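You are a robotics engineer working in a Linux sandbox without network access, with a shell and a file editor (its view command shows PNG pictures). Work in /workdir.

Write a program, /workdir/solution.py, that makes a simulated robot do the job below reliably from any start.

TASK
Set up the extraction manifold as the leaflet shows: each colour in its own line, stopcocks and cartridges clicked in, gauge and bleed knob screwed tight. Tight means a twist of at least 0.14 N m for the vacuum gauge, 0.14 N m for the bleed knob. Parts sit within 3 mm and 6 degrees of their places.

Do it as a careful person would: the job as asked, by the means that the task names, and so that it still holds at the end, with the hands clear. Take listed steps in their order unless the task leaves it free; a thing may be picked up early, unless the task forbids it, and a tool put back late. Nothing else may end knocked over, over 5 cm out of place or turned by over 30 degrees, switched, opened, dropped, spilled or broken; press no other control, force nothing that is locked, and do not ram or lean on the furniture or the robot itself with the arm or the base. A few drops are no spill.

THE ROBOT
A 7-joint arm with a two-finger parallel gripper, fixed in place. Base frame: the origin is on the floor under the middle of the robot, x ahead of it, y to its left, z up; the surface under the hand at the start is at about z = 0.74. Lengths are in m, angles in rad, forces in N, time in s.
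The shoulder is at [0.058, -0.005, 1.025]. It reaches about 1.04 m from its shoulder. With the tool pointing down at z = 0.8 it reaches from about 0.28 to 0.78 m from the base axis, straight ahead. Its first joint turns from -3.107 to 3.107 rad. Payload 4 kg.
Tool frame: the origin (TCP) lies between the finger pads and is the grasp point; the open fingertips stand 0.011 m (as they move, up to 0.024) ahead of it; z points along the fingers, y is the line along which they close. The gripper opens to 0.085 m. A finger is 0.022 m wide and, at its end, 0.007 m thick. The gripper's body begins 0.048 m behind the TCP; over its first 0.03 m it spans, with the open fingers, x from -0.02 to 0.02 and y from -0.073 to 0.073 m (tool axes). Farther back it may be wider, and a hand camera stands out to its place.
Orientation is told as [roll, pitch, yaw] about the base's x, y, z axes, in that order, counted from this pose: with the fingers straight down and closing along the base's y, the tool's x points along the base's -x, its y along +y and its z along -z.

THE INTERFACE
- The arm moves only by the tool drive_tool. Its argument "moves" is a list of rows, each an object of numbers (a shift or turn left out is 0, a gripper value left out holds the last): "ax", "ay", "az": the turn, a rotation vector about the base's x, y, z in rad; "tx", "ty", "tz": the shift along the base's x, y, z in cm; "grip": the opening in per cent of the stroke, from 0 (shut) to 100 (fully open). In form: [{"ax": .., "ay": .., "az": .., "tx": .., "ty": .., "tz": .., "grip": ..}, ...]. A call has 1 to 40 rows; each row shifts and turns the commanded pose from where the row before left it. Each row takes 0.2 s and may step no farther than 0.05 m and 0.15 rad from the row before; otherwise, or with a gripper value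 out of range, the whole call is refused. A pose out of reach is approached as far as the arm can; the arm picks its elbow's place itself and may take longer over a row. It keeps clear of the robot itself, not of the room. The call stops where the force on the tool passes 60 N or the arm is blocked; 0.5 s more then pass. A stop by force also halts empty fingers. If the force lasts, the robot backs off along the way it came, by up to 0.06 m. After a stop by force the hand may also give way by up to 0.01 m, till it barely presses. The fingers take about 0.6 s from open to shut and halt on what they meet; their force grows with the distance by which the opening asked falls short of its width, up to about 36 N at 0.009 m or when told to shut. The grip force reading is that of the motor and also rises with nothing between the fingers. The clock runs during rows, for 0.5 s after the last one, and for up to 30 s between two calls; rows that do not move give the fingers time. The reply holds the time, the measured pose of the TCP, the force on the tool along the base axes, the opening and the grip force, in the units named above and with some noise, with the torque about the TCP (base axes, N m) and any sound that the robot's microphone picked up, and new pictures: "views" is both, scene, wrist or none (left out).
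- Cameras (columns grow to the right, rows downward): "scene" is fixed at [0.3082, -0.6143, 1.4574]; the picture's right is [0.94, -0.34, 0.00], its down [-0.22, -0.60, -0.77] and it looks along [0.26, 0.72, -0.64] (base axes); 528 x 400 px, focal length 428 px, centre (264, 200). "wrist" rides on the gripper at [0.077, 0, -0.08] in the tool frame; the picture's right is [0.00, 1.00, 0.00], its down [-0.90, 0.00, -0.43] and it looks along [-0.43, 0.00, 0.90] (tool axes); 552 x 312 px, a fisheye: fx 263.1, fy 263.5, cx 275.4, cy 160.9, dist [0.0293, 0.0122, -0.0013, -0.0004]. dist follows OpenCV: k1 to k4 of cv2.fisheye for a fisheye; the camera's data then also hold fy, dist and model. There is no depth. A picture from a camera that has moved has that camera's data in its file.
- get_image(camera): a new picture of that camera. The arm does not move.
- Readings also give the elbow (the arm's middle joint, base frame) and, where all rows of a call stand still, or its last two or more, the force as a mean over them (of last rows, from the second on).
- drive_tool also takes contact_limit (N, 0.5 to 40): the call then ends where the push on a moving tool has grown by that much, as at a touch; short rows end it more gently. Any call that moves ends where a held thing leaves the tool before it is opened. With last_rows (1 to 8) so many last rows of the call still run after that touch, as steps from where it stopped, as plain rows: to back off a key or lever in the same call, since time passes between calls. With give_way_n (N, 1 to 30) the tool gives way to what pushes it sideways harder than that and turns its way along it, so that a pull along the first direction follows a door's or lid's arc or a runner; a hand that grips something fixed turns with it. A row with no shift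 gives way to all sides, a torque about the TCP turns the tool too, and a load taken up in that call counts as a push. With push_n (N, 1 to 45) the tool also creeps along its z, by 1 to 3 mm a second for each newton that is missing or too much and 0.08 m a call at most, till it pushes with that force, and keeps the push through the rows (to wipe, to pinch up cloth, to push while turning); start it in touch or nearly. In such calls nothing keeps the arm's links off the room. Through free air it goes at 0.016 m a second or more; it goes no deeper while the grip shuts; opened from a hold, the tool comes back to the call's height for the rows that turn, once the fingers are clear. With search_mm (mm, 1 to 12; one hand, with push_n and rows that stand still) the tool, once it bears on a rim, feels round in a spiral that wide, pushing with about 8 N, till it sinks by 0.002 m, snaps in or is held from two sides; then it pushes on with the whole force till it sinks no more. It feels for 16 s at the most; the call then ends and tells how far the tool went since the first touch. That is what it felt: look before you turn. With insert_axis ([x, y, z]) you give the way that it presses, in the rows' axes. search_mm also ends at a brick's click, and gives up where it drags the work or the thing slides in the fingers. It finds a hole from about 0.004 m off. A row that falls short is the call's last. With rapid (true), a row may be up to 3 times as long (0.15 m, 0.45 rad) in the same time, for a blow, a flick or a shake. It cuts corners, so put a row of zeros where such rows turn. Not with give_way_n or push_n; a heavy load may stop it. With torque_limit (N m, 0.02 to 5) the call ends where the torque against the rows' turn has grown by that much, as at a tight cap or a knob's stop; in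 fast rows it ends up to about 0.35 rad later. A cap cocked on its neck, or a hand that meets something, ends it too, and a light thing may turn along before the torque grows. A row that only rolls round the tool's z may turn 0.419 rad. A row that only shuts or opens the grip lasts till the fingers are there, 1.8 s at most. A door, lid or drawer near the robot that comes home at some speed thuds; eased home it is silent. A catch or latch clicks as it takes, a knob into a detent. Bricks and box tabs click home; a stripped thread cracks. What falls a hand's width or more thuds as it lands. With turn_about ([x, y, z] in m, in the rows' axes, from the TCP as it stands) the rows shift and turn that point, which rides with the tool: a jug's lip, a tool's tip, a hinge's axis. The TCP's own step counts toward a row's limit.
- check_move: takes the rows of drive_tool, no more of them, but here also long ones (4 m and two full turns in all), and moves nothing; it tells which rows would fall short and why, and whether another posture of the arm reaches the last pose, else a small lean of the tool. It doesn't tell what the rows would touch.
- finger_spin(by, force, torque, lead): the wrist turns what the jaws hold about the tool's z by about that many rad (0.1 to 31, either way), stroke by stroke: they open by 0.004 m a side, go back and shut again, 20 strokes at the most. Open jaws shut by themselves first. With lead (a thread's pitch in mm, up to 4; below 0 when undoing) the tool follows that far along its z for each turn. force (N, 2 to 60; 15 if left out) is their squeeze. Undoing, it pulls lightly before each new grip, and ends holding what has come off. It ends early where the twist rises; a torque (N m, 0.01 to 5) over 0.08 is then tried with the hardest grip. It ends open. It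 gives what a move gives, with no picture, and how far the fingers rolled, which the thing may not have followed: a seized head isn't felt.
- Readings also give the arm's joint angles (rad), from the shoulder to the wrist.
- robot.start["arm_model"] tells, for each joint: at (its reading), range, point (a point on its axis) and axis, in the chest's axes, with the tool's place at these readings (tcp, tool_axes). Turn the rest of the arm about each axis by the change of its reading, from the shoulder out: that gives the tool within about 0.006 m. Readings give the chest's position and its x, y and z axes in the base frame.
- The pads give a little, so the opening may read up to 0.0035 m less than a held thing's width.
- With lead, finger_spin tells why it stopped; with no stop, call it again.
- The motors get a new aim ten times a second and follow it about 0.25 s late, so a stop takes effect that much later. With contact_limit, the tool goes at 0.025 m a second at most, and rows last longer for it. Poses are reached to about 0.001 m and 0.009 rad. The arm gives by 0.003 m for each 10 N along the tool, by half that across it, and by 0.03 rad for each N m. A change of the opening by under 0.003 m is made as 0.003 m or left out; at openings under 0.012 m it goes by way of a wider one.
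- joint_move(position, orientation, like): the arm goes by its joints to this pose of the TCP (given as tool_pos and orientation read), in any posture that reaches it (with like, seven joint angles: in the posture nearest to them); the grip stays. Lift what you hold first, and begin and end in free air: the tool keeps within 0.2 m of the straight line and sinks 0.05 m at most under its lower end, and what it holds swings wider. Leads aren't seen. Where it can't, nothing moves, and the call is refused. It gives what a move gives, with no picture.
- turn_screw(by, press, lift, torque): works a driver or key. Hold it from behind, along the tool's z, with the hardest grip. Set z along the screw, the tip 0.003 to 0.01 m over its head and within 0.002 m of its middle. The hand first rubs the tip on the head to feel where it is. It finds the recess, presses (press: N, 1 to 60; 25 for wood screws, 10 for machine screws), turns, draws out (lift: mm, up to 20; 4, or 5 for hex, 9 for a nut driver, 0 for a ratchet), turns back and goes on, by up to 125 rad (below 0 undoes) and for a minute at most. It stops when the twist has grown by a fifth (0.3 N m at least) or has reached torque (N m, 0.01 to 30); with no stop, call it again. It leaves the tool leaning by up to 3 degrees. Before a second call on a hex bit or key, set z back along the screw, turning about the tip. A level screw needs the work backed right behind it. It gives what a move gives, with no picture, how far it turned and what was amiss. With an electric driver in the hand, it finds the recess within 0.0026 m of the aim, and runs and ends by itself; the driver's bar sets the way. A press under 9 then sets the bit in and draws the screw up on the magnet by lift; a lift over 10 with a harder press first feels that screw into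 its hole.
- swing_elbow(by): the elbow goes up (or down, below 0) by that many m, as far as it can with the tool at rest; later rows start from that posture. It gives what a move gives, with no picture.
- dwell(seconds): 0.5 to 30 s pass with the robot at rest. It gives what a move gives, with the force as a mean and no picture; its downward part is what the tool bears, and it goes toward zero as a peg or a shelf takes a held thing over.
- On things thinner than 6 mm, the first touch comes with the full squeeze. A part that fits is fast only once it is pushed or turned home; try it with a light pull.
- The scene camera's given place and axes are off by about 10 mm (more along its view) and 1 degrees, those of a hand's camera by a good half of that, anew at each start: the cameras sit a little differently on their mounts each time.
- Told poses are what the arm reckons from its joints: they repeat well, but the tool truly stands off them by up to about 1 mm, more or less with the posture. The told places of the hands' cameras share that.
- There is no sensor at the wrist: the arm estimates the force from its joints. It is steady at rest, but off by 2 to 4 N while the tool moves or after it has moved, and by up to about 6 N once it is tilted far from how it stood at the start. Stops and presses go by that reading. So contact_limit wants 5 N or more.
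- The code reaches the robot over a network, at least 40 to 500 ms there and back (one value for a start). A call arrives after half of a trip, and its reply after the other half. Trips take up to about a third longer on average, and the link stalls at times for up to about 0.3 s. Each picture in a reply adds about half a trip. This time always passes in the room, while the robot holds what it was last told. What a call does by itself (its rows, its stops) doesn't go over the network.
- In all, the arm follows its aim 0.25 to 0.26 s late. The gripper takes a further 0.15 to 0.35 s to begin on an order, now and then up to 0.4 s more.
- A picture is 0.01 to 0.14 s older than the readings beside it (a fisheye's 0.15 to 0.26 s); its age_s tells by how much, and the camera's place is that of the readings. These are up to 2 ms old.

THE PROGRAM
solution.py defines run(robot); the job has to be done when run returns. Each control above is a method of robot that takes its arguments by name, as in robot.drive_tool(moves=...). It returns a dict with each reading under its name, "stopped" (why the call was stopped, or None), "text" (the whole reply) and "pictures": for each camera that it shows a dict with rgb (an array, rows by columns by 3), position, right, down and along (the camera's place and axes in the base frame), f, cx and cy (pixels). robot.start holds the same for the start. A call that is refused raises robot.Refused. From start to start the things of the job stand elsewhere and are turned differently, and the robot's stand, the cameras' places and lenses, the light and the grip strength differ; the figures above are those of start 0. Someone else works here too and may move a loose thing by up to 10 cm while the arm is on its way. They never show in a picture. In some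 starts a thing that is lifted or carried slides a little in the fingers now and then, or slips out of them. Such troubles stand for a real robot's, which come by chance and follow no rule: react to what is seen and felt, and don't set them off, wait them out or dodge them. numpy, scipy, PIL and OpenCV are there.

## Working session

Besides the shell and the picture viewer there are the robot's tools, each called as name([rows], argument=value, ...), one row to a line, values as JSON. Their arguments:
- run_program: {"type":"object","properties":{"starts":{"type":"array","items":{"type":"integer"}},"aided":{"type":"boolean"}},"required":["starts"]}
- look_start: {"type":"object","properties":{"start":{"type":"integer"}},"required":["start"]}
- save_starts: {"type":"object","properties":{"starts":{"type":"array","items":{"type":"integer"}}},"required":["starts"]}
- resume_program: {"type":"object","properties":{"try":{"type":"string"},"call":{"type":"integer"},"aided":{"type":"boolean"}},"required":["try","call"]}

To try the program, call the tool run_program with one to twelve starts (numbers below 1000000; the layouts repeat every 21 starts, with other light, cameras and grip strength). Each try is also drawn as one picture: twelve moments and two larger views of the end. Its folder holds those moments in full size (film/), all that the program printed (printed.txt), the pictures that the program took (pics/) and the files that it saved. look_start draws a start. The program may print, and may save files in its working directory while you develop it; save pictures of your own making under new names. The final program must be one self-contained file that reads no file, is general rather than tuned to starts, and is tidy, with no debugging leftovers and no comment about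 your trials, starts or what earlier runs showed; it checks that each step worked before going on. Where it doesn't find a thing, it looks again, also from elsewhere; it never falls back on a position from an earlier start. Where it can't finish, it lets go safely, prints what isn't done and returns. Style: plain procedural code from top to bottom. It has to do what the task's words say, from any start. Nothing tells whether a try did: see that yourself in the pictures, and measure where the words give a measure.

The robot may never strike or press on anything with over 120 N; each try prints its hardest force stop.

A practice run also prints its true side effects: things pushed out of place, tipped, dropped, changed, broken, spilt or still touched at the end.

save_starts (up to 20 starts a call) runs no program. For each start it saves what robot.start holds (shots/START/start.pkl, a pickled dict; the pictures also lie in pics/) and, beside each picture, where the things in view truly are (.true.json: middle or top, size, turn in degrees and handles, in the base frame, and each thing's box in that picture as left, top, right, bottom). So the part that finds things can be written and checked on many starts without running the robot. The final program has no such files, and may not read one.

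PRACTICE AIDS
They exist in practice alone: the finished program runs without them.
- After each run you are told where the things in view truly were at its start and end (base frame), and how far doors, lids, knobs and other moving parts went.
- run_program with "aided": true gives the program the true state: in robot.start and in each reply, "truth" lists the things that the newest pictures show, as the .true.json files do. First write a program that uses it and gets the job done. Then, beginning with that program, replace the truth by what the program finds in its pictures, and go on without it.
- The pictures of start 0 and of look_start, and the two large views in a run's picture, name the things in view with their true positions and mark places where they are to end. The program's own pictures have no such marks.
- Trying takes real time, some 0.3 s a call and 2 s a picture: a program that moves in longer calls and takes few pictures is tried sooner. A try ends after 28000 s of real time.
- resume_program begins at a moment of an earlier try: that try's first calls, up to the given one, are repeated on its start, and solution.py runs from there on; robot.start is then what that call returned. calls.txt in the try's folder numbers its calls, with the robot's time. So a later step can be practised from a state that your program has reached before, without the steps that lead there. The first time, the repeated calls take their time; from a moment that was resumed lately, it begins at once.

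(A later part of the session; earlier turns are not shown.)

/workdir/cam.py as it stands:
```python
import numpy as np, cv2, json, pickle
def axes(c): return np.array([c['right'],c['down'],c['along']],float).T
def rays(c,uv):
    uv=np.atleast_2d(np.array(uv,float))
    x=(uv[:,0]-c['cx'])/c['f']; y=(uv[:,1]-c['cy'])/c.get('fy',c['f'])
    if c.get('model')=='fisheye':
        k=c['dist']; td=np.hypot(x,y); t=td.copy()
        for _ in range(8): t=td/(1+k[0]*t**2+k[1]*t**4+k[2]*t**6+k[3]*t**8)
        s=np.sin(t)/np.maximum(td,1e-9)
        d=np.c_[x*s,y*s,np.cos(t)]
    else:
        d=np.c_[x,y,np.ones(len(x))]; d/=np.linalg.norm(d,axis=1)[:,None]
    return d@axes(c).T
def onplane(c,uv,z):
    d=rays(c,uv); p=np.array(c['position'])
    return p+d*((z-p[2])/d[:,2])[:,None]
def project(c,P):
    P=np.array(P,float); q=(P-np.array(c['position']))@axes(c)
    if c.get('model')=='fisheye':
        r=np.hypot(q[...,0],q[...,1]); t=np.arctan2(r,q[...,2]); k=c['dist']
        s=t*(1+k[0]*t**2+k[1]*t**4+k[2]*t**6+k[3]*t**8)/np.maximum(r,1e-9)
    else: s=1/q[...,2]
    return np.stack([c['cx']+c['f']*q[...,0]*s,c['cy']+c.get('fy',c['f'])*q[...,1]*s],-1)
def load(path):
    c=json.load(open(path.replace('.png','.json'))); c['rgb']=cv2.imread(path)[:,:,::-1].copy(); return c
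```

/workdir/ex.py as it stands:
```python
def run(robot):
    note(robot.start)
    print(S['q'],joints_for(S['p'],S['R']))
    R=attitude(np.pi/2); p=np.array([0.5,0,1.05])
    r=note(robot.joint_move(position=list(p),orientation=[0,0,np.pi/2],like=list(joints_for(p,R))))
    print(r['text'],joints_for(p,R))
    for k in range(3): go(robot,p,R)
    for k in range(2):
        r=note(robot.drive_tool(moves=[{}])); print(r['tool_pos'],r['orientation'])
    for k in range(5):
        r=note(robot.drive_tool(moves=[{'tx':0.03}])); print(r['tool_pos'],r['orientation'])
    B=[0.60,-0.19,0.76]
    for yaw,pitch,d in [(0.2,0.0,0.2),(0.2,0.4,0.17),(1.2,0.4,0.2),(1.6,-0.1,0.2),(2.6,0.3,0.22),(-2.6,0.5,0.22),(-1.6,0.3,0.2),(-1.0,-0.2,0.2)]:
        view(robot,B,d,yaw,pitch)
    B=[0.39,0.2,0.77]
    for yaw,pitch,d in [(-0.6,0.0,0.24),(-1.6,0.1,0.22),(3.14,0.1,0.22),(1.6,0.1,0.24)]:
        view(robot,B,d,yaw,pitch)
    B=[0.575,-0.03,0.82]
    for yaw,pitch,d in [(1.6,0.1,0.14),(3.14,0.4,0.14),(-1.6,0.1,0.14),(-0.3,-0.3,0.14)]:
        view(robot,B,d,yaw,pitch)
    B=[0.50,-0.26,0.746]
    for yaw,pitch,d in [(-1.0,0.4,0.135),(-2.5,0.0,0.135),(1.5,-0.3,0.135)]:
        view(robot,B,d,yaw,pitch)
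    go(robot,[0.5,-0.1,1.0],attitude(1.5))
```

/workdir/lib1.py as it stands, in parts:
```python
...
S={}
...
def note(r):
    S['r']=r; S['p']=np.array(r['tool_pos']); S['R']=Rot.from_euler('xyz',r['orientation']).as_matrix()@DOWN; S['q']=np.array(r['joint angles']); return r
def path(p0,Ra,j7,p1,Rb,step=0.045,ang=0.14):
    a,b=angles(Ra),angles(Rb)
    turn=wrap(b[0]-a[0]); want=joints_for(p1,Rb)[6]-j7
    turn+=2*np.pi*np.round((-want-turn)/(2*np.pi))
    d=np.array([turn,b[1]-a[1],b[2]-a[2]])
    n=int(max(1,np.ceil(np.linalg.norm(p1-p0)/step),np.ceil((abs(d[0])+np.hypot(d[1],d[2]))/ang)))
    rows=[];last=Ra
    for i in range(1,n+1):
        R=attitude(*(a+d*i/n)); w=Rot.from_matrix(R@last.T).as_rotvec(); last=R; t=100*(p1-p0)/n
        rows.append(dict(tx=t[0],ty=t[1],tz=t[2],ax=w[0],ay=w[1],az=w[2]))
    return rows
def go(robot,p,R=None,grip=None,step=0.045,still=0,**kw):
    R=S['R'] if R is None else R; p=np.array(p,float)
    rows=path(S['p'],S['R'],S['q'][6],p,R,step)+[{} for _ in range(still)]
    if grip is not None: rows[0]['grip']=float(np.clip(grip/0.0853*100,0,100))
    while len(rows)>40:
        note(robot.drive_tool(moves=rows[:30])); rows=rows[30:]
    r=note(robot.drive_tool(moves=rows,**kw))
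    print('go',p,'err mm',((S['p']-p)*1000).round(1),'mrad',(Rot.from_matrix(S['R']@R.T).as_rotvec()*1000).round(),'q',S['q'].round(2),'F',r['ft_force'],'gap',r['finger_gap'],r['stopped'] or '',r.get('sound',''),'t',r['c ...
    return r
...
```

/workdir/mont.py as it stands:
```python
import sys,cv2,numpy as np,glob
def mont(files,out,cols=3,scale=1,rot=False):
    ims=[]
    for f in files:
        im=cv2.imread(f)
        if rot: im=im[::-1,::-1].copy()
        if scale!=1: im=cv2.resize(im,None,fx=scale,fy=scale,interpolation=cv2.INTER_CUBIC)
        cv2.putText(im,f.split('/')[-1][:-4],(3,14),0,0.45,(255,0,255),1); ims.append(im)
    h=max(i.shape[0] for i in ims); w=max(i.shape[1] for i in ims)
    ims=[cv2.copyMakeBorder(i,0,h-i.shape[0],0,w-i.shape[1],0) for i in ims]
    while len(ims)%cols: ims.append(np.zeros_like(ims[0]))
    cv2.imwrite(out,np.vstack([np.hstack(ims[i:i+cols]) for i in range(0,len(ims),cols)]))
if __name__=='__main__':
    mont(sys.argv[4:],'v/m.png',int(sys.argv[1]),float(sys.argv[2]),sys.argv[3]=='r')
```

```bash
cd /workdir; head -62 runs/005_start12/printed.txt | sed 's/  */ /g; s/F \[.*//' | cut -c1-150
```

```text
[ 0.482 0.213 -0.182 1.396 0.038 1.534 2.482] [ 0.6248 0.2059 0. 1.4015 -0. 1.5342 2.5188]
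clock: 12.5
tool_pos: [0.4999, -0.0004, 1.0504]
orientation: [0.0, -0.002, 1.573]
ft_force: [-1.2, 0.8, -0.2]
torque: [-0.11, 0.07, -0.21]
finger_gap: 0.0853
grip_force: 0.0
joint angles: [0.023, 0.319, 0.04, 1.457, -0.014, 1.365, -1.552]
elbow: [0.1919, -0.002, 1.4241]
chest position: [0.0, 0.0, 1.0247]
chest axes: [[1.0, 0.0, 0.0], [0.0, 1.0, 0.0], [0.0, 0.0, 1.0]] [ 0. 0.32 0. 1.458 -0. 1.3637 -1.5708]
go [0.5 0. 1.05] err mm [ 0.3 0.8 -0.8] mrad [2. 0. 2.] q [ 0.03 0.32 0.04 1.46 -0.01 1.36 -1.55] 
go [0.5 0. 1.05] err mm [-0.1 -0.8 0.5] mrad [-4. 2. -5.] q [ 0.03 0.32 0.04 1.46 -0.01 1.37 -1.56] 
go [0.5 0. 1.05] err mm [ 0.4 0.4 -0.3] mrad [2. 0. 2.] q [ 0.02 0.32 0.04 1.46 -0.01 1.36 -1.56] 
[0.5002, 0.0001, 1.0494] [0.0, -0.002, 1.573]
[0.5002, 0.0001, 1.0494] [0.0, -0.002, 1.573]
[0.5002, 0.0001, 1.0494] [0.0, -0.002, 1.573]
[0.5002, 0.0001, 1.0494] [0.0, -0.002, 1.573]
[0.5002, 0.0001, 1.0494] [0.0, -0.002, 1.573]
[0.5011, -0.0001, 1.0499] [0.0, -0.002, 1.573]
[0.5014, 0.0007, 1.05] [0.0, -0.002, 1.573]
go [ 0.5908 -0.1919 1.05 ] err mm [ 0. -1.1 -0.4] mrad [-1. 7. -1.] q [-0.19 0.65 0.36 0.95 -0.21 1.58 -2.46] 
go [ 0.5908 -0.1919 0.8604] err mm [-0.5 0.3 0.5] mrad [ 1. -7. 1.] q [-0.17 0.78 0.34 1.35 -0.28 1.06 -2.39] 
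go [ 0.6312 -0.1837 0.8262] err mm [-0. -0.1 -0.1] mrad [ 2. 1. -4.] q [-0.16 1.24 0.36 0.5 -0.14 1.78 -2.61] 
go [ 0.611 -0.1616 0.8561] err mm [ 0.8 0.5 -0.2] mrad [-2. -4. 3.] q [ 0.06 0.88 0.29 1.22 0.18 1.16 -1.88] 
go [ 0.6006 -0.2094 0.859 ] err mm [-1.1 -0.5 0.8] mrad [ 0. -0. 1.] q [-0.46 0.83 -0.09 1.2 -0.03 1.15 -1.13] 
go [ 0.5848 -0.1808 0.8785] err mm [0.5 0.1 0.4] mrad [ 2. -1. -0.] q [-0.43 0.58 -0.21 1.7 0.34 0.6 -0.53] 
go [ 0.5649 -0.2111 0.8726] err mm [5.4 9.7 0. ] mrad [ -82. 8. 1758.] q [-0.1 1.27 1.36 0.83 -1.18 2.05 -3.06] 
go [ 0.5994 -0.2107 0.8587] err mm [-31.4 10.1 13.7] mrad [120. 35. 726.] q [-0.09 1.27 1.4 0.87 -1.21 2.05 -3.06] 
go [ 0.5842 -0.1655 0.8565] err mm [-17.9 -34.5 14.8] mrad [507. 348. 94.] q [-0.08 1.28 1.42 0.91 -1.23 2.05 -3.07] 
go [ 0.5663 -0.2 0.93 ] err mm [ -3. -0.3 -59.7] mrad [ 4. -13. -32.] q [-0.07 1.28 1.45 0.96 -1.25 2.05 -3.06] 
go [0.368 0.2151 0.93 ] err mm [ 191.9 -411.8 -59.5] mrad [ 306. 267. -370.] q [-0.04 1.28 1.48 1.01 -1.27 2.05 -3.06] 
go [0.368 0.2151 0.9065] err mm [ 188. -408. -36.1] mrad [ 310. 253. -410.] q [-0.02 1.29 1.51 1.07 -1.3 2.05 -3.06] 
go [ 0.556 -0.1929 0.93 ] err mm [ -3.3 -0.5 -59.5] mrad [ -3. -9. -36.] q [-0.02 1.28 1.51 1.11 -1.3 2.04 -3.07] 
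go [0.3902 0.2061 0.93 ] err mm [ 160.3 -397.3 -60.6] mrad [294. 19. 521.] q [-0.01 1.29 1.53 1.15 -1.32 2.04 -3.06] 
go [0.3902 0.2061 0.8896] err mm [ 157.3 -395.3 -20.1] mrad [288. 7. 495.] q [ 0.01 1.29 1.56 1.19 -1.33 2.04 -3.06] 
go [ 0.5475 -0.1892 0.93 ] err mm [ -3. 0.4 -61.2] mrad [ -2. -5. -34.] q [ 0.02 1.3 1.58 1.22 -1.35 2.05 -3.06] 
go [0.3961 0.2 0.93 ] err mm [ 144.9 -383.5 -60.3] mrad [ 224. -240. 1969.] q [ 0.04 1.29 1.59 1.27 -1.34 2.04 -3.06] 
go [0.3961 0.2 0.8896] err mm [ 141.6 -377.8 -19.6] mrad [ 218. -232. 1942.] q [ 0.06 1.3 1.62 1.31 -1.35 2.05 -3.07] 
go [ 0.5377 -0.1778 0.93 ] err mm [ -2.1 0.8 -60.4] mrad [-3. -6. -9.] q [ 0.07 1.3 1.62 1.33 -1.35 2.04 -3.06] 
go [0.3904 0.1871 0.93 ] err mm [ 143.6 -363.1 -60.3] mrad [ 22. 376. -2790.] q [ 0.07 1.3 1.62 1.35 -1.35 2.04 -3.06] 
go [0.3904 0.1871 0.9085] err mm [ 141.9 -361.4 -38.9] mrad [ 33. 372. -2806.] q [ 0.08 1.31 1.64 1.37 -1.37 2.04 -3.06] 
go [ 0.5323 -0.1743 0.93 ] err mm [ -1.8 0. -60.6] mrad [ 6. -3. -14.] q [ 0.08 1.3 1.64 1.38 -1.37 2.04 -3.06] 
go [ 0.5744 -0.009 0.93 ] err mm [ -43.9 -165.3 -60.8] mrad [ 40. 381. -2818.] q [ 0.08 1.3 1.64 1.38 -1.37 2.04 -3.06] 
go [ 0.5744 -0.009 0.8644] err mm [ -44.8 -164.9 5. ] mrad [ 54. 374. -2827.] q [ 0.08 1.3 1.64 1.4 -1.37 2.04 -3.06] 
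go [ 0.5296 -0.1739 0.93 ] err mm [ -1.1 0.4 -61.5] mrad [ -0. 1. -16.] q [ 0.09 1.31 1.66 1.42 -1.38 2.05 -3.07] 
go [ 0.5418 -0.0299 0.93 ] err mm [ -14.2 -143.2 -61.6] mrad [-102. -41. 1862.] q [ 0.09 1.31 1.66 1.42 -1.38 2.05 -3.06] 
go [ 0.5418 -0.0299 0.8562] err mm [ -15.2 -142.9 12.6] mrad [-112. -44. 1854.] q [ 0.09 1.31 1.66 1.44 -1.38 2.04 -3.06] 
go [ 0.5266 -0.1728 0.93 ] err mm [ -1.3 -0.9 -61.2] mrad [ 0. 0. -17.] q [ 0.09 1.31 1.66 1.45 -1.38 2.04 -3.07] 
go [ 0.5744 -0.051 0.93 ] err mm [ -50.8 -122. -61.8] mrad [251. -67. 298.] q [ 0.1 1.32 1.68 1.47 -1.4 2.05 -3.06] 
go [ 0.5744 -0.051 0.8644] err mm [ -51.7 -121.7 3.1] mrad [258. -75. 281.] q [ 0.1 1.31 1.67 1.48 -1.4 2.05 -3.06] 
go [ 0.5227 -0.1727 0.93 ] err mm [ -2.5 0.5 -61.9] mrad [ -3. -5. -15.] q [ 0.1 1.31 1.68 1.5 -1.4 2.04 -3.06] 
go [ 0.577 -0.0306 0.93 ] err mm [ -58.6 -140.8 -61.7] mrad [ 568. 366. -986.] q [ 0.11 1.32 1.69 1.52 -1.41 2.05 -3.06] 
go [ 0.577 -0.0306 0.8691] err mm [ -60.9 -138.6 -0.2] mrad [ 574. 352. -1002.] q [ 0.12 1.31 1.7 1.55 -1.41 2.04 -3.06] 
go [ 0.5161 -0.1692 0.93 ] err mm [ -1.2 -1. -61. ] mrad [-1. 1. -9.] q [ 0.12 1.31 1.7 1.56 -1.41 2.04 -3.06] 
go [ 0.5181 -0.2882 0.93 ] err mm [ -5.5 118.6 -61.3] mrad [ -20. -146. -407.] q [ 0.12 1.32 1.71 1.58 -1.42 2.04 -3.06] 
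go [ 0.5181 -0.2882 0.7772] err mm [ -7.1 117.6 91.2] mrad [ -19. -144. -415.] q [ 0.12 1.32 1.71 1.59 -1.41 2.04 -3.06] 
go [ 0.511 -0.1706 0.93 ] err mm [ -1.3 0. -62.4] mrad [ -4. -7. -18.] q [ 0.12 1.32 1.71 1.61 -1.42 2.04 -3.06] 
go [ 0.485 -0.2712 0.93 ] err mm [ 23.2 99.6 -62.7] mrad [ 265. -269. 1065.] q [ 0.12 1.33 1.72 1.62 -1.43 2.05 -3.06] 
go [ 0.485 -0.2712 0.7878] err mm [ 22.2 100. 80.1] mrad [ 260. -272. 1058.] q [ 0.12 1.32 1.73 1.63 -1.43 2.05 -3.06] 
go [ 0.5072 -0.1712 0.93 ] err mm [ -1.9 0.9 -61.8] mrad [-0. -0. -9.] q [ 0.12 1.32 1.73 1.64 -1.43 2.05 -3.06] 
```

```bash
cd /workdir; python3 - <<'E'
s=open('lib1.py').read()
s=s.replace("np.round((-want-turn)","np.round((want-turn)")
s=s.replace("""    rows=path(S['p'],S['R'],S['q'][6],p,R,step)""","""    if 'C' not in S or np.linalg.norm(S['C'][0]-S['p'])>0.004 or Rot.from_matrix(S['C'][1]@S['R'].T).magnitude()>0.02: S['C']=(S['p'],S['R'])
    rows=path(*S['C'],S['q'][6],p,R,step)""")
s=s.replace("    R=S['R'] if R is None else R;","    R=(S['C'][1] if 'C' in S else S['R']) if R is None else R;")
s=s.replace("    print('go'","    S['C']=(p,R)\n    if r['stopped']: S['C']=(S['p'],S['R'])\n    print('go'")
open('lib1.py','w').write(s)
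s=open('ex.py').read()
a=s.index("    r=note(robot.joint_move"); b=s.index("    B=[0.60")
s=s[:a]+"    r=note(robot.swing_elbow(by=0.3)); print(r['text'])\n    go(robot,p,R)\n"+s[b:]
open('ex.py','w').write(s)
E
cat lib1.py ex.py > solution.py
```

```text
(no output)
```

run_program(starts=[12])

```text
start 12: the program ran to its end; ended at 87 s after 29 calls; force stops 0; side effects: none; picture: runs/006_start12/film.png
truly, at the start (base frame, m): glass vacuum chamber middle [0.571, 0.087, 0.794], turned -87.0 degrees; tube carrier middle [0.388, 0.322, 0.783], turned -175.0 degrees; chamber lid middle [0.394, 0.138, 0.76], turned -106.0 degrees; collection tube middle [0.645, 0.336, 0.784], turned -84.0 degrees; sample cup middle [0.406, -0.2, 0.764], turned 138.0 degrees; collection tube middle [0.636, 0.428, 0.784], turned -84.0 degrees; sample cup middle [0.69, -0.212, 0.764], turned 96.0 degrees; collection tube middle [0.65, 0.291, 0.784], turned -84.0 degrees; sample cup middle [0.632, -0.33, 0.764], turned -104.0 degrees; collection tube middle [0.641, 0.382, 0.784], turned -84.0 degrees; sample cup middle [0.383, -0.312, 0.764], turned 156.0 degrees; stopcock middle [0.523, -0.257, 0.746], turned -150.0 degrees; sorbent cartridge middle [0.602, 0.286, 0.779], turned -84.0 degrees; stopcock middle [0.694, -0.089, 0.746], turned 36.0 degrees; sorbent cartridge middle [0.597, 0.332, 0.779], turned -84.0 degrees; stopcock middle [0.484, -0.268, 0.746], turned 55.0 degrees
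truly, at the end (base frame, m): glass vacuum chamber middle [0.566, 0.074, 0.794], turned -87.0 degrees; tube carrier middle [0.388, 0.322, 0.783], turned -175.0 degrees; chamber lid middle [0.394, 0.138, 0.76], turned -106.0 degrees; collection tube middle [0.645, 0.336, 0.784], turned -84.0 degrees; sample cup middle [0.406, -0.2, 0.764], turned 138.0 degrees; collection tube middle [0.636, 0.428, 0.784], turned -84.0 degrees; sample cup middle [0.69, -0.212, 0.764], turned 96.0 degrees; collection tube middle [0.65, 0.291, 0.784], turned -84.0 degrees; sample cup middle [0.632, -0.33, 0.764], turned -104.0 degrees; collection tube middle [0.641, 0.382, 0.784], turned -84.0 degrees; sample cup middle [0.383, -0.312, 0.764], turned 156.0 degrees; stopcock middle [0.523, -0.257, 0.746], turned -150.0 degrees; sorbent cartridge middle [0.602, 0.286, 0.779], turned -84.0 degrees; stopcock middle [0.694, -0.089, 0.746], turned 36.0 degrees; sorbent cartridge middle [0.597, 0.332, 0.779], turned -84.0 degrees; stopcock middle [0.484, -0.268, 0.746], turned 55.0 degrees
.56] F [0.1, 0.9, 1.1] gap 0.0853   t 38.4
go [0.368  0.2151 0.9065] err mm [0.  0.3 1.4] mrad [ 3.  1. -2.] q [ 0.02  0.46 -0.8   1.93  0.4   0.92  1.52] F [-1.5, 0.3, 0.5] gap 0.0853   t 39.7
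go [0.3902 0.2061 0.8896] err mm [0.2 1.  1.8] mrad [-0. -1.  5.] q [ 0.07  0.42 -0.56  1.97  0.2   0.76  0.83] F [-0.3, 0.6, -0.5] gap 0.0853   t 42.5
go [0.3961 0.2    0.8896] err mm [0.5 0.9 2.1] mrad [2. 2. 5.] q [ 0.52  0.35 -0.07  2.    0.12  0.71 -0.67] F [-0.7, 0.3, 0.3] gap 0.0853   t 46.1
go [0.3904 0.1871 0.9085] err mm [0.8 0.7 1.5] mrad [2. 4. 4.] q [ 0.82  0.38  0.32  1.89 -0.04  0.94 -2.03] F [-0.1, 0.2, 0.2] gap 0.0853   t 49.6
go [0.3912 0.1878 0.93  ] err mm [0.9 0.3 1.9] mrad [4. 2. 6.] q [ 0.82  0.34  0.32  1.86 -0.03  1.   -2.04] F [-0.4, 0.1, 0.1] gap 0.0853   t 50.8
go [ 0.5744 -0.009   0.93  ] err mm [0.4 1.1 2.3] mrad [-0.  2.  6.] q [ 0.27  0.6   0.37  1.45 -0.12  1.13 -1.44] F [-0.9, 0.3, -0.5] gap 0.0853   t 53.6
go [ 0.5744 -0.009   0.8644] err mm [ 0.5 -0.   1.9] mrad [-0.  2.  6.] q [ 0.26  0.68  0.36  1.54 -0.15  0.96 -1.43] F [0.1, -0.3, 0.6] gap 0.0853   t 55.8
go [ 0.5418 -0.0299  0.8562] err mm [2.2 4.9 2.1] mrad [-2. -5.  9.] q [-0.21  0.47 -0.18  2.08  0.27  0.2  -0.18] F [2.2, 6.5, -0.3] gap 0.0853   t 59.9
go [ 0.5744 -0.051   0.8644] err mm [-0.6 -4.9 -1.1] mrad [-6. -3. -6.] q [-0.63  0.85 -0.85  1.49  0.58  1.08  1.22] F [-0.5, 0.0, -0.1] gap 0.0853   t 63.9
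go [ 0.577  -0.0306  0.8691] err mm [-0.9 -0.9 -0.6] mrad [-0.  3.  2.] q [-0.64  0.78 -1.02  1.82  1.11  0.87  1.95] F [-1.1, -1.1, 0.3] gap 0.0853   t 67.9
go [ 0.5761 -0.0315  0.93  ] err mm [-1.5 -0.9 -0.6] mrad [1. 3. 2.] q [-0.7   0.7  -1.12  1.74  0.97  0.99  2.08] F [-0.4, -0.4, -1.0] gap 0.0853   t 69.5
go [ 0.5181 -0.2882  0.93  ] err mm [-1.  -1.3 -1.2] mrad [6. 3. 2.] q [-0.91  1.11 -0.96  0.76  0.56  1.85  2.42] F [-1.1, 0.4, 0.3] gap 0.0853   t 72.5
go [ 0.5181 -0.2882  0.7772] err mm [-0.9 -1.3 -0.8] mrad [2. 3. 1.] q [-0.95  1.28 -0.91  0.94  0.64  1.56  2.4 ] F [-0.5, -0.5, -0.1] gap 0.0853   t 74.3
go [ 0.485  -0.2712  0.7878] err mm [-1.5 -1.3  0.5] mrad [-2. -1.  1.] q [-0.88  0.83 -0.51  1.62  0.52  0.82  0.79] F [-1.1, 0.6, 0.9] gap 0.0853   t 78.4
go [ 0.5004 -0.2545  0.7914] err mm [-1.7 -0.9  0.8] mrad [-0. -3.  0.] q [-0.71  0.87 -0.06  1.44 -0.24  1.02 -0.83] F [-0.6, 0.1, 0.2] gap 0.0853   t 83.4
go [ 0.5 -0.1  1. ] err mm [-2.  -1.  -0.3] mrad [-3. -2. -3.] q [-0.22  0.37  0.02  1.55 -0.    1.22 -1.41] F [-0.5, 0.7, 0.4] gap 0.0853   t 86.4
```

```bash
cd /workdir; head -26 runs/006_start12/printed.txt | sed 's/  */ /g; s/F \[.*//' | cut -c1-150; python3 mont.py 3 1 n $(ls runs/006_start12/pics/*wrist.png | tail -n +2 | head -18)
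```

```text
[ 0.482 0.213 -0.182 1.396 0.038 1.534 2.482] [ 0.6248 0.2059 0. 1.4015 -0. 1.5342 2.5188]
clock: 1.0
tool_pos: [0.3846, 0.2342, 1.1156]
orientation: [0.0, 0.0, 0.002]
ft_force: [0.1, -0.1, 0.0]
torque: [0.01, 0.03, -0.02]
finger_gap: 0.0853
grip_force: 0.1
joint angles: [0.482, 0.213, -0.182, 1.396, 0.038, 1.534, 2.482]
elbow: [0.1412, 0.036, 1.436]
out of reach, approached as far as the arm can: row 1
chest position: [0.0, 0.0, 1.0247]
chest axes: [[1.0, 0.0, 0.0], [0.0, 1.0, 0.0], [0.0, 0.0, 1.0]]
go [0.5 0. 1.05] err mm [ 0.1 -1.1 0.6] mrad [2. 4. 1.] q [ 0.45 0.35 0.65 1.47 -0.22 1.39 -1.35] 
go [ 0.5908 -0.1919 1.0506] err mm [ 0.1 -1.3 1.4] mrad [-2. 2. 2.] q [ 0.04 0.74 0.93 0.96 -0.57 1.67 -2.25] 
go [ 0.5908 -0.1919 0.8604] err mm [ 0. -0.5 1.6] mrad [-2. 2. 4.] q [ 0.09 0.89 0.87 1.35 -0.69 1.22 -2.1 ] 
go [ 0.6312 -0.1837 0.8262] err mm [-0.3 -0.9 1. ] mrad [-0. 2. 6.] q [-0.05 1.29 0.87 0.52 -0.58 1.82 -2.47] 
go [ 0.611 -0.1616 0.8561] err mm [ 0.9 -0.6 1. ] mrad [3. 1. 6.] q [ 0.3 0.99 0.84 1.23 -0.29 1.18 -1.55] 
go [ 0.6006 -0.2094 0.859 ] err mm [ 0.6 -0.3 1.8] mrad [ 1. 2. -3.] q [-0.18 0.86 0.49 1.21 -0.48 1.23 -0.83] 
go [ 0.5848 -0.1808 0.8785] err mm [0.7 0.6 2.4] mrad [-3. 5. -0.] q [-0.08 0.58 0.31 1.71 -0.18 0.59 -0.09] 
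go [ 0.5649 -0.2111 0.8726] err mm [0.3 0.4 2.5] mrad [-1. -3. 6.] q [-0.99 0.71 -0.54 1.7 -0.2 0.61 1.31] 
go [ 0.5994 -0.2107 0.8587] err mm [-0.2 -0.2 2. ] mrad [-1. -2. 4.] q [-0.76 0.98 -0.58 1.08 0.2 1.28 1.86] 
go [ 0.5842 -0.1655 0.8565] err mm [-0. 1.4 1.9] mrad [3. 2. 9.] q [-0.53 0.72 -0.5 1.57 0.63 0.88 1.91] 
go [ 0.5842 -0.1641 0.93 ] err mm [-0.4 0.5 2.3] mrad [3. 2. 7.] q [-0.56 0.63 -0.56 1.47 0.55 1.05 2. ] 
go [0.368 0.2151 0.93 ] err mm [-0.4 0.3 1.5] mrad [ 3. 1. -0.] q [-0.01 0.42 -0.83 1.89 0.36 0.99 1.56] 
go [0.368 0.2151 0.9065] err mm [0. 0.3 1.4] mrad [ 3. 1. -2.] q [ 0.02 0.46 -0.8 1.93 0.4 0.92 1.52] 
```

View /workdir/v/m.png

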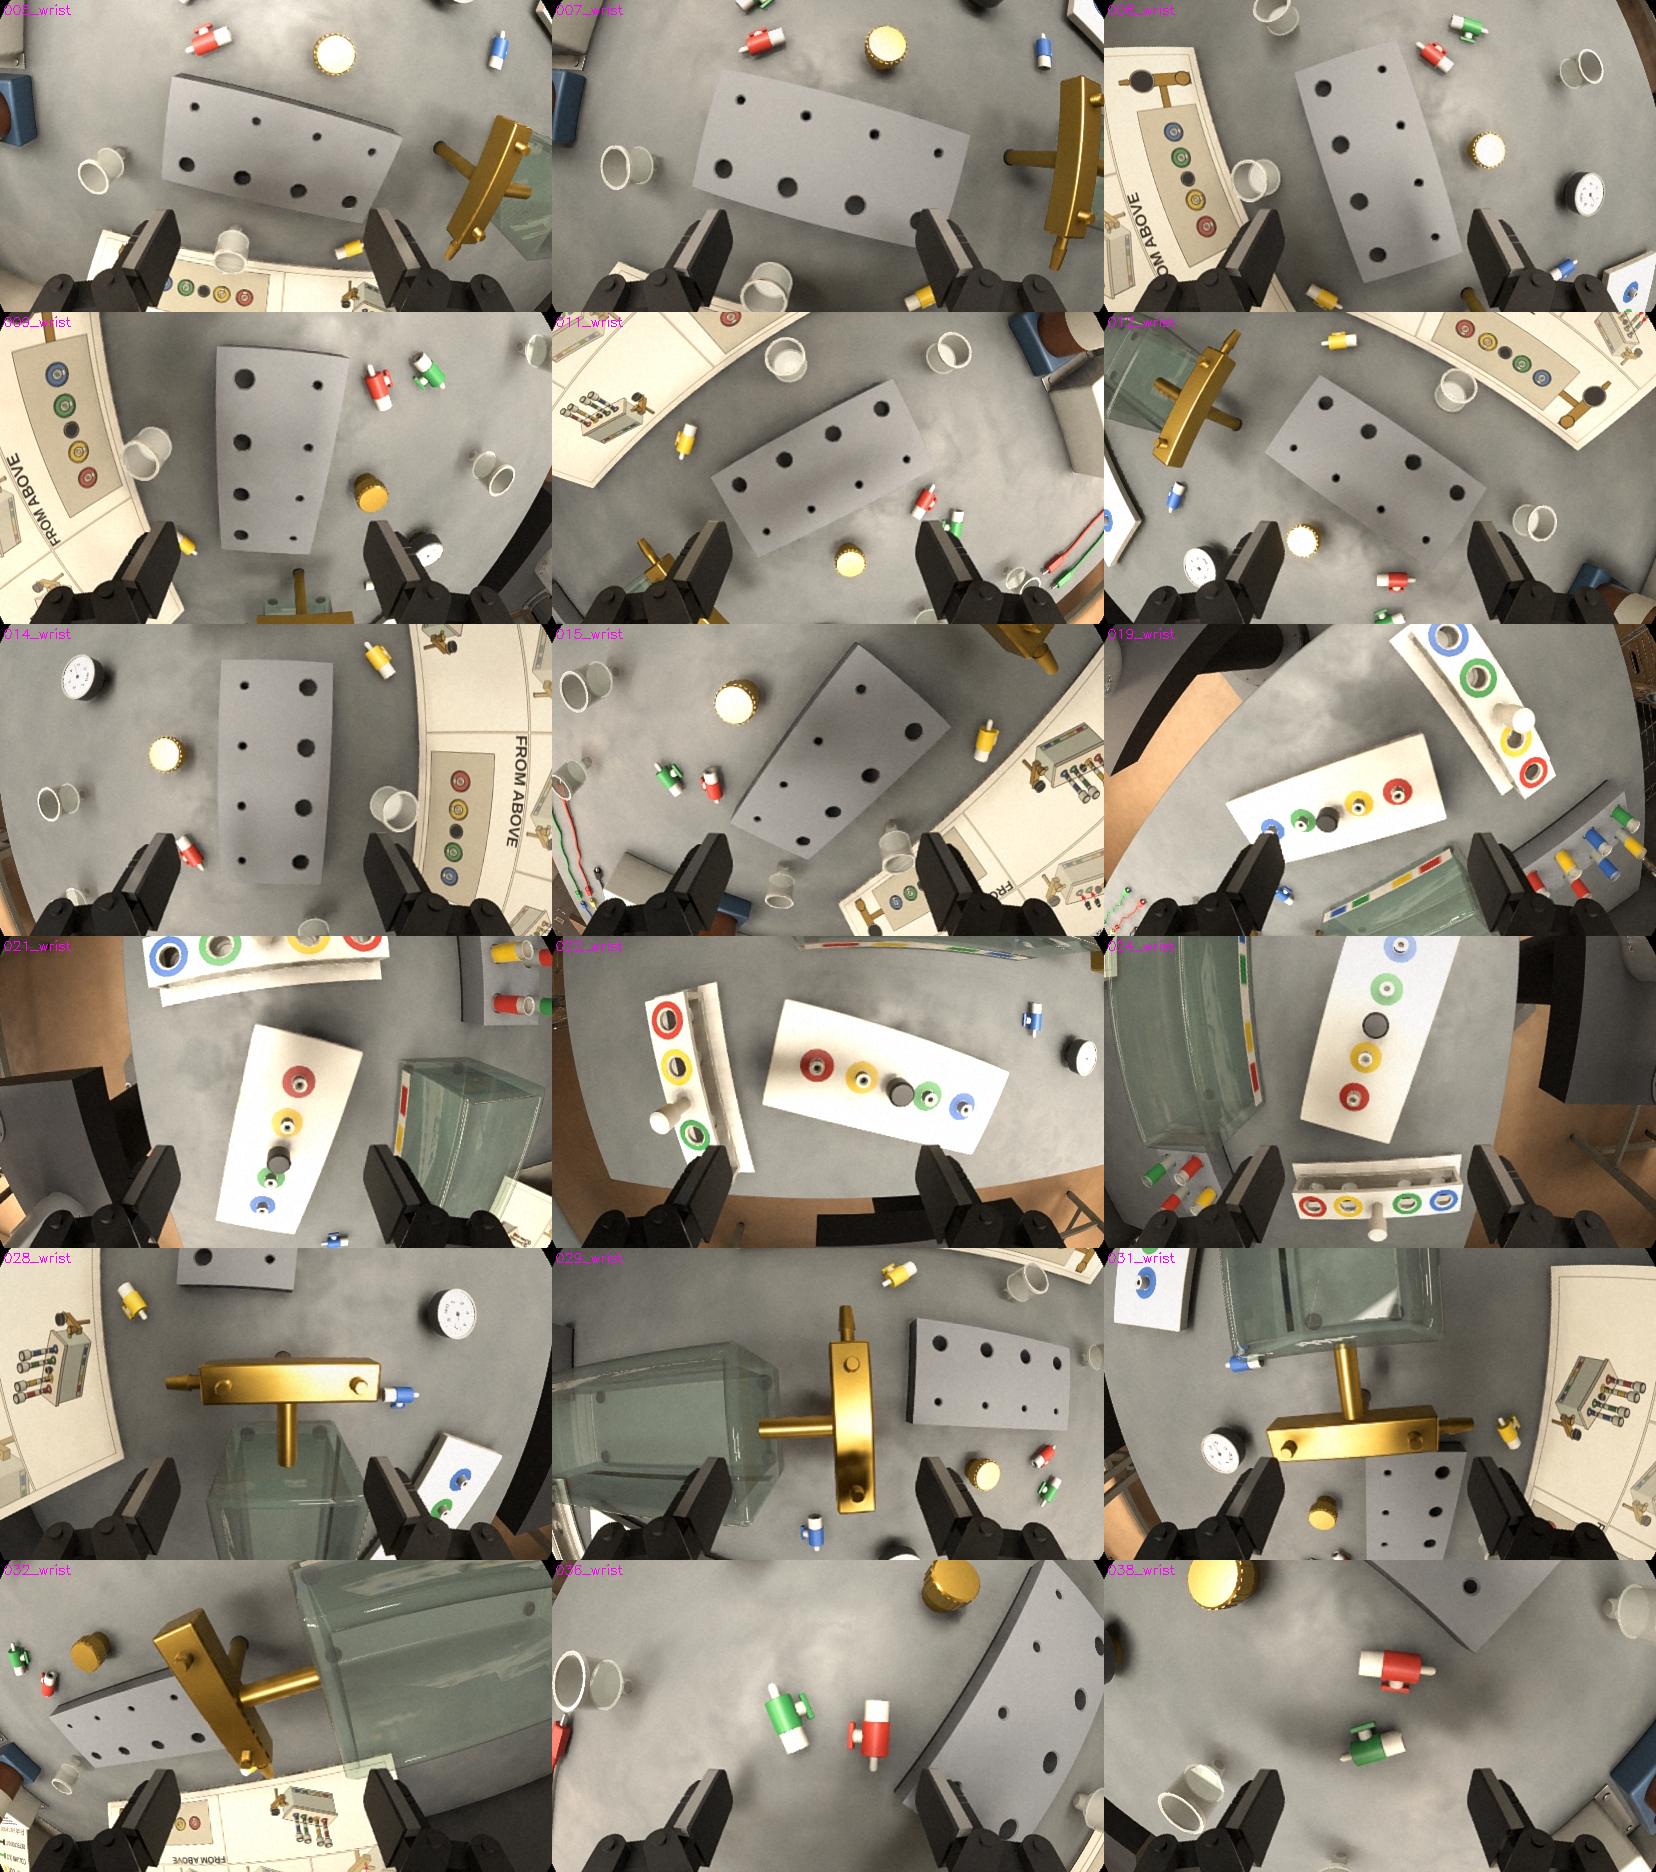

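```bash
cd /workdir
cat > ba0.py <<'E'
from cam import *
import glob
from scipy.optimize import least_squares
from scipy.spatial.transform import Rotation as Rot
np.set_printoptions(precision=4,suppress=True,linewidth=160)
def fix(c,m):
    A=axes(c); u,_,vt=np.linalg.svd(A); A=u@vt
    d=dict(c); d['position']=np.array(c['position'])+A@m[:3]; B=A@Rot.from_rotvec(m[3:6]).as_matrix()
    d['right'],d['down'],d['along']=B.T
    if len(m)>6: d['f']=c['f']*(1+m[6]); d['fy']=c['fy']*(1+m[6])
    return d
def blobs(c):
    g=cv2.cvtColor(c['rgb'],cv2.COLOR_RGB2GRAY).astype(np.float32)
    bg=cv2.medianBlur(g.astype(np.uint8),41).astype(np.float32)
    n,l,st,ce=cv2.connectedComponentsWithStats((g<0.62*bg).astype(np.uint8))
    out=[]
    for i in range(1,n):
        if 12<st[i,4]<500 and st[i,4]>0.6*st[i,2]*st[i,3]:
            m=cv2.dilate((l==i).astype(np.uint8),np.ones((3,3)))>0
            w=np.clip((0.8-g/bg)/0.35,0,1)*m; ys,xs=np.nonzero(m)
            out.append([(w[ys,xs]*xs).sum()/w.sum(),(w[ys,xs]*ys).sum()/w.sum(),st[i,4]])
    return np.array(out)
if __name__=='__main__':
    fs=[f'runs/006_start12/pics/{n:03d}_wrist.png' for n in (5,7,8,9,11,12,14,15,29,36)]+[f'runs/004_start12/pics/{n:03d}_wrist.png' for n in (17,25,26,44,56)]
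    cs=[load(f) for f in fs]; bs=[blobs(c) for c in cs]
    X=onplane(cs[6],bs[6][:,:2],0.76); keep=np.linalg.norm(X[:,:2]-[0.6,-0.19],axis=1)<0.09; X=X[keep]; print(X)
    m=np.zeros(7)
    for it,(tol,nm) in enumerate([(22,6),(8,6),(4,6),(3,7)]):
        obs=[]
        for k,(c,b) in enumerate(zip(cs,bs)):
            uv=project(fix(c,m),X)
            for j in range(len(X)):
                d=np.linalg.norm(b[:,:2]-uv[j],axis=1)
                if d.min()<tol: obs.append((k,j,*b[d.argmin(),:2]))
        obs=np.array(obs); K=obs[:,0].astype(int);J=obs[:,1].astype(int)
        def res(v):
            XX=v[nm:].reshape(-1,3); U=np.array([project(fix(c,v[:nm]),XX) for c in cs])
            return (U[K,J]-obs[:,2:]).ravel()
        r=least_squares(res,np.r_[m[:nm],X.ravel()],loss='soft_l1',f_scale=0.5,x_scale=0.01); m[:nm]=r.x[:nm]; X=r.x[nm:].reshape(-1,3)
        print(len(obs),'rms',r.fun.std(),'mount',m*1000)
        if it==2: np.save('mount12.npy',m[:6]); print(X); X2=X.copy()
    e=r.fun.reshape(-1,2)
    for k in range(len(cs)): print(fs[k][-14:],(K==k).sum(),e[K==k].mean(0).round(2),e[K==k].std(0).round(2))
    print(np.linalg.norm(X2[:,None]-X2[None],axis=2)*1000)
E
python3 ba0.py
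```

```text
[[ 0.6263 -0.116   0.76  ]
 [ 0.5781 -0.1134  0.76  ]
 [ 0.6237 -0.1624  0.76  ]
 [ 0.5754 -0.1597  0.76  ]
 [ 0.6212 -0.2088  0.76  ]
 [ 0.5729 -0.2061  0.76  ]
 [ 0.6188 -0.2551  0.76  ]
 [ 0.5705 -0.2525  0.76  ]]
95 rms 1.9689464238917795 mount [2.1079 2.7755 2.2676 3.871  0.2961 2.251  0.    ]
93 rms 0.5101053035569219 mount [1.946  2.7308 2.3811 3.7464 1.0433 2.7399 0.    ]
93 rms 0.5101053082256783 mount [1.946  2.7308 2.3811 3.7464 1.0433 2.7399 0.    ]
[[ 0.6282 -0.1191  0.7586]
 [ 0.5801 -0.1165  0.7587]
 [ 0.6258 -0.1655  0.758 ]
 [ 0.5776 -0.1627  0.7583]
 [ 0.6231 -0.2117  0.7578]
 [ 0.5749 -0.2089  0.7582]
 [ 0.6205 -0.2581  0.7574]
 [ 0.5723 -0.2552  0.7578]]
93 rms 0.509284686071192 mount [ 1.9025  2.7197  2.8249  3.7123  1.2613  2.7616 -1.5795]
/005_wrist.png 8 [-0.83  0.54] [0.22 0.11]
/007_wrist.png 8 [-0.25  0.17] [0.8  0.47]
/008_wrist.png 8 [-0.11 -0.61] [0.1  0.27]
/009_wrist.png 8 [-0.21  0.48] [0.24 0.23]
/011_wrist.png 0 [nan nan] [nan nan]
/012_wrist.png 8 [-0.03  0.36] [0.19 0.24]
/014_wrist.png 8 [-0.19  0.74] [0.15 0.17]
/015_wrist.png 8 [ 0.28 -0.68] [0.21 0.19]
/029_wrist.png 8 [ 0.11 -0.31] [0.09 0.26]
/036_wrist.png 0 [nan nan] [nan nan]
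/017_wrist.png 6 [-0.2 -0.4] [0.08 0.16]
/025_wrist.png 8 [0.47 0.05] [0.26 0.19]
/026_wrist.png 0 [nan nan] [nan nan]
/044_wrist.png 7 [ 0.08 -0.16] [0.18 0.11]
/056_wrist.png 8 [ 0.53 -0.43] [0.3  0.64]
[[  0.      48.1127  46.4528  66.7896  92.715  104.4206 139.1576 147.1537]
 [ 48.1127   0.      66.9784  46.3149 104.4571  92.5849 147.2227 138.9683]
 [ 46.4528  66.9784   0.      48.2625  46.263   66.8848  92.7055 104.4745]
 [ 66.7896  46.3149  48.2625   0.      66.8515  46.2704 104.5485  92.6536]
 [ 92.715  104.4571  46.263   66.8515   0.      48.2932  46.4426  66.9471]
 [104.4206  92.5849  66.8848  46.2704  48.2932   0.      67.0504  46.3836]
 [139.1576 147.2227  92.7055 104.5485  46.4426  67.0504   0.      48.3434]
 [147.1537 138.9683 104.4745  92.6536  66.9471  46.3836  48.3434   0.    ]]/workdir/ba0.py:20: RuntimeWarning: invalid value encountered in divide
  w=np.clip((0.8-g/bg)/0.35,0,1)*m; ys,xs=np.nonzero(m)
/workdir/ba0.py:20: RuntimeWarning: divide by zero encountered in divide
  w=np.clip((0.8-g/bg)/0.35,0,1)*m; ys,xs=np.nonzero(m)
/workdir/ba0.py:43: RuntimeWarning: Mean of empty slice.
  for k in range(len(cs)): print(fs[k][-14:],(K==k).sum(),e[K==k].mean(0).round(2),e[K==k].std(0).round(2))
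numpy/_core/_methods.py:136: RuntimeWarning: invalid value encountered in divide
  ret = um.true_divide(
numpy/_core/_methods.py:222: RuntimeWarning: Degrees of freedom <= 0 for slice
  ret = _var(a, axis=axis, dtype=dtype, out=out, ddof=ddof,
numpy/_core/_methods.py:180: RuntimeWarning: invalid value encountered in divide
  arrmean = um.true_divide(arrmean, div, out=arrmean,
numpy/_core/_methods.py:211: RuntimeWarning: invalid value encountered in divide
  ret = um.true_divide(
```

```bash
cd /workdir; cat > zoom.py <<'E'
from cam import *
from ba0 import fix
def zoom(c,P,half=0.025,n=400,grid=True):
    """virtual pinhole view aimed at P, up = world up; ticks every 5 mm at P's distance"""
    P=np.array(P,float); a=P-np.array(c['position']); a/=np.linalg.norm(a)
    r=np.cross(a,[0,0,1.]); r=r/np.linalg.norm(r) if np.linalg.norm(r)>0.1 else np.array(c['right'])-a*(a@c['right']); d=np.cross(a,r)
    t=np.linspace(-half,half,n); uv=project(c,P+t[None,:,None]*r+t[:,None,None]*d).astype(np.float32)
    im=cv2.remap(c['rgb'][:,:,::-1].copy(),uv[...,0],uv[...,1],cv2.INTER_CUBIC)
    if grid:
        for k in np.arange(-20,21)*0.005:
            x=int(round((k+half)/(2*half)*(n-1)))
            cv2.line(im,(x,0),(x,6 if abs(k)>1e-6 else 14),(255,0,255)); cv2.line(im,(0,x),(6 if abs(k)>1e-6 else 14,x),(255,0,255))
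        cv2.putText(im,'el%d'%np.degrees(np.arcsin(-a[2])),(15,n-6),0,0.45,(255,0,255),1)
    return im
def tile(ims,cols,out='v/m.png'):
    ims=list(ims)
    while len(ims)%cols: ims.append(np.zeros_like(ims[0]))
    cv2.imwrite(out,np.vstack([np.hstack(ims[i:i+cols]) for i in range(0,len(ims),cols)]))
def L(run,n,m=None):
    import glob
    c=load(glob.glob(f'runs/{run:03d}_*/pics/{n:03d}_wrist.png')[0])
    return fix(c,np.load('mount12.npy') if m is None else m)
E
python3 -c "
from zoom import *
tile([zoom(L(6,36),[0.523,-0.257,0.746]),zoom(L(6,38),[0.484,-0.268,0.746]),zoom(L(4,52),[0.523,-0.257,0.746]),zoom(L(4,52),[0.484,-0.268,0.746]),
zoom(L(4,48),[0.432,-0.092,0.754]),zoom(L(4,52),[0.518,-0.158,0.752]),zoom(L(4,52),[0.632,-0.33,0.764],0.03),zoom(L(4,48),[0.406,-0.2,0.764],0.03),
zoom(L(4,13),[0.388,0.112,0.765]),zoom(L(4,52),[0.54,-0.036,0.825]),zoom(L(4,34),[0.597,0.332,0.795],0.03),zoom(L(4,6),[0.388,0.322,0.8],0.04)],4)
"
```

```text
(no output)
```

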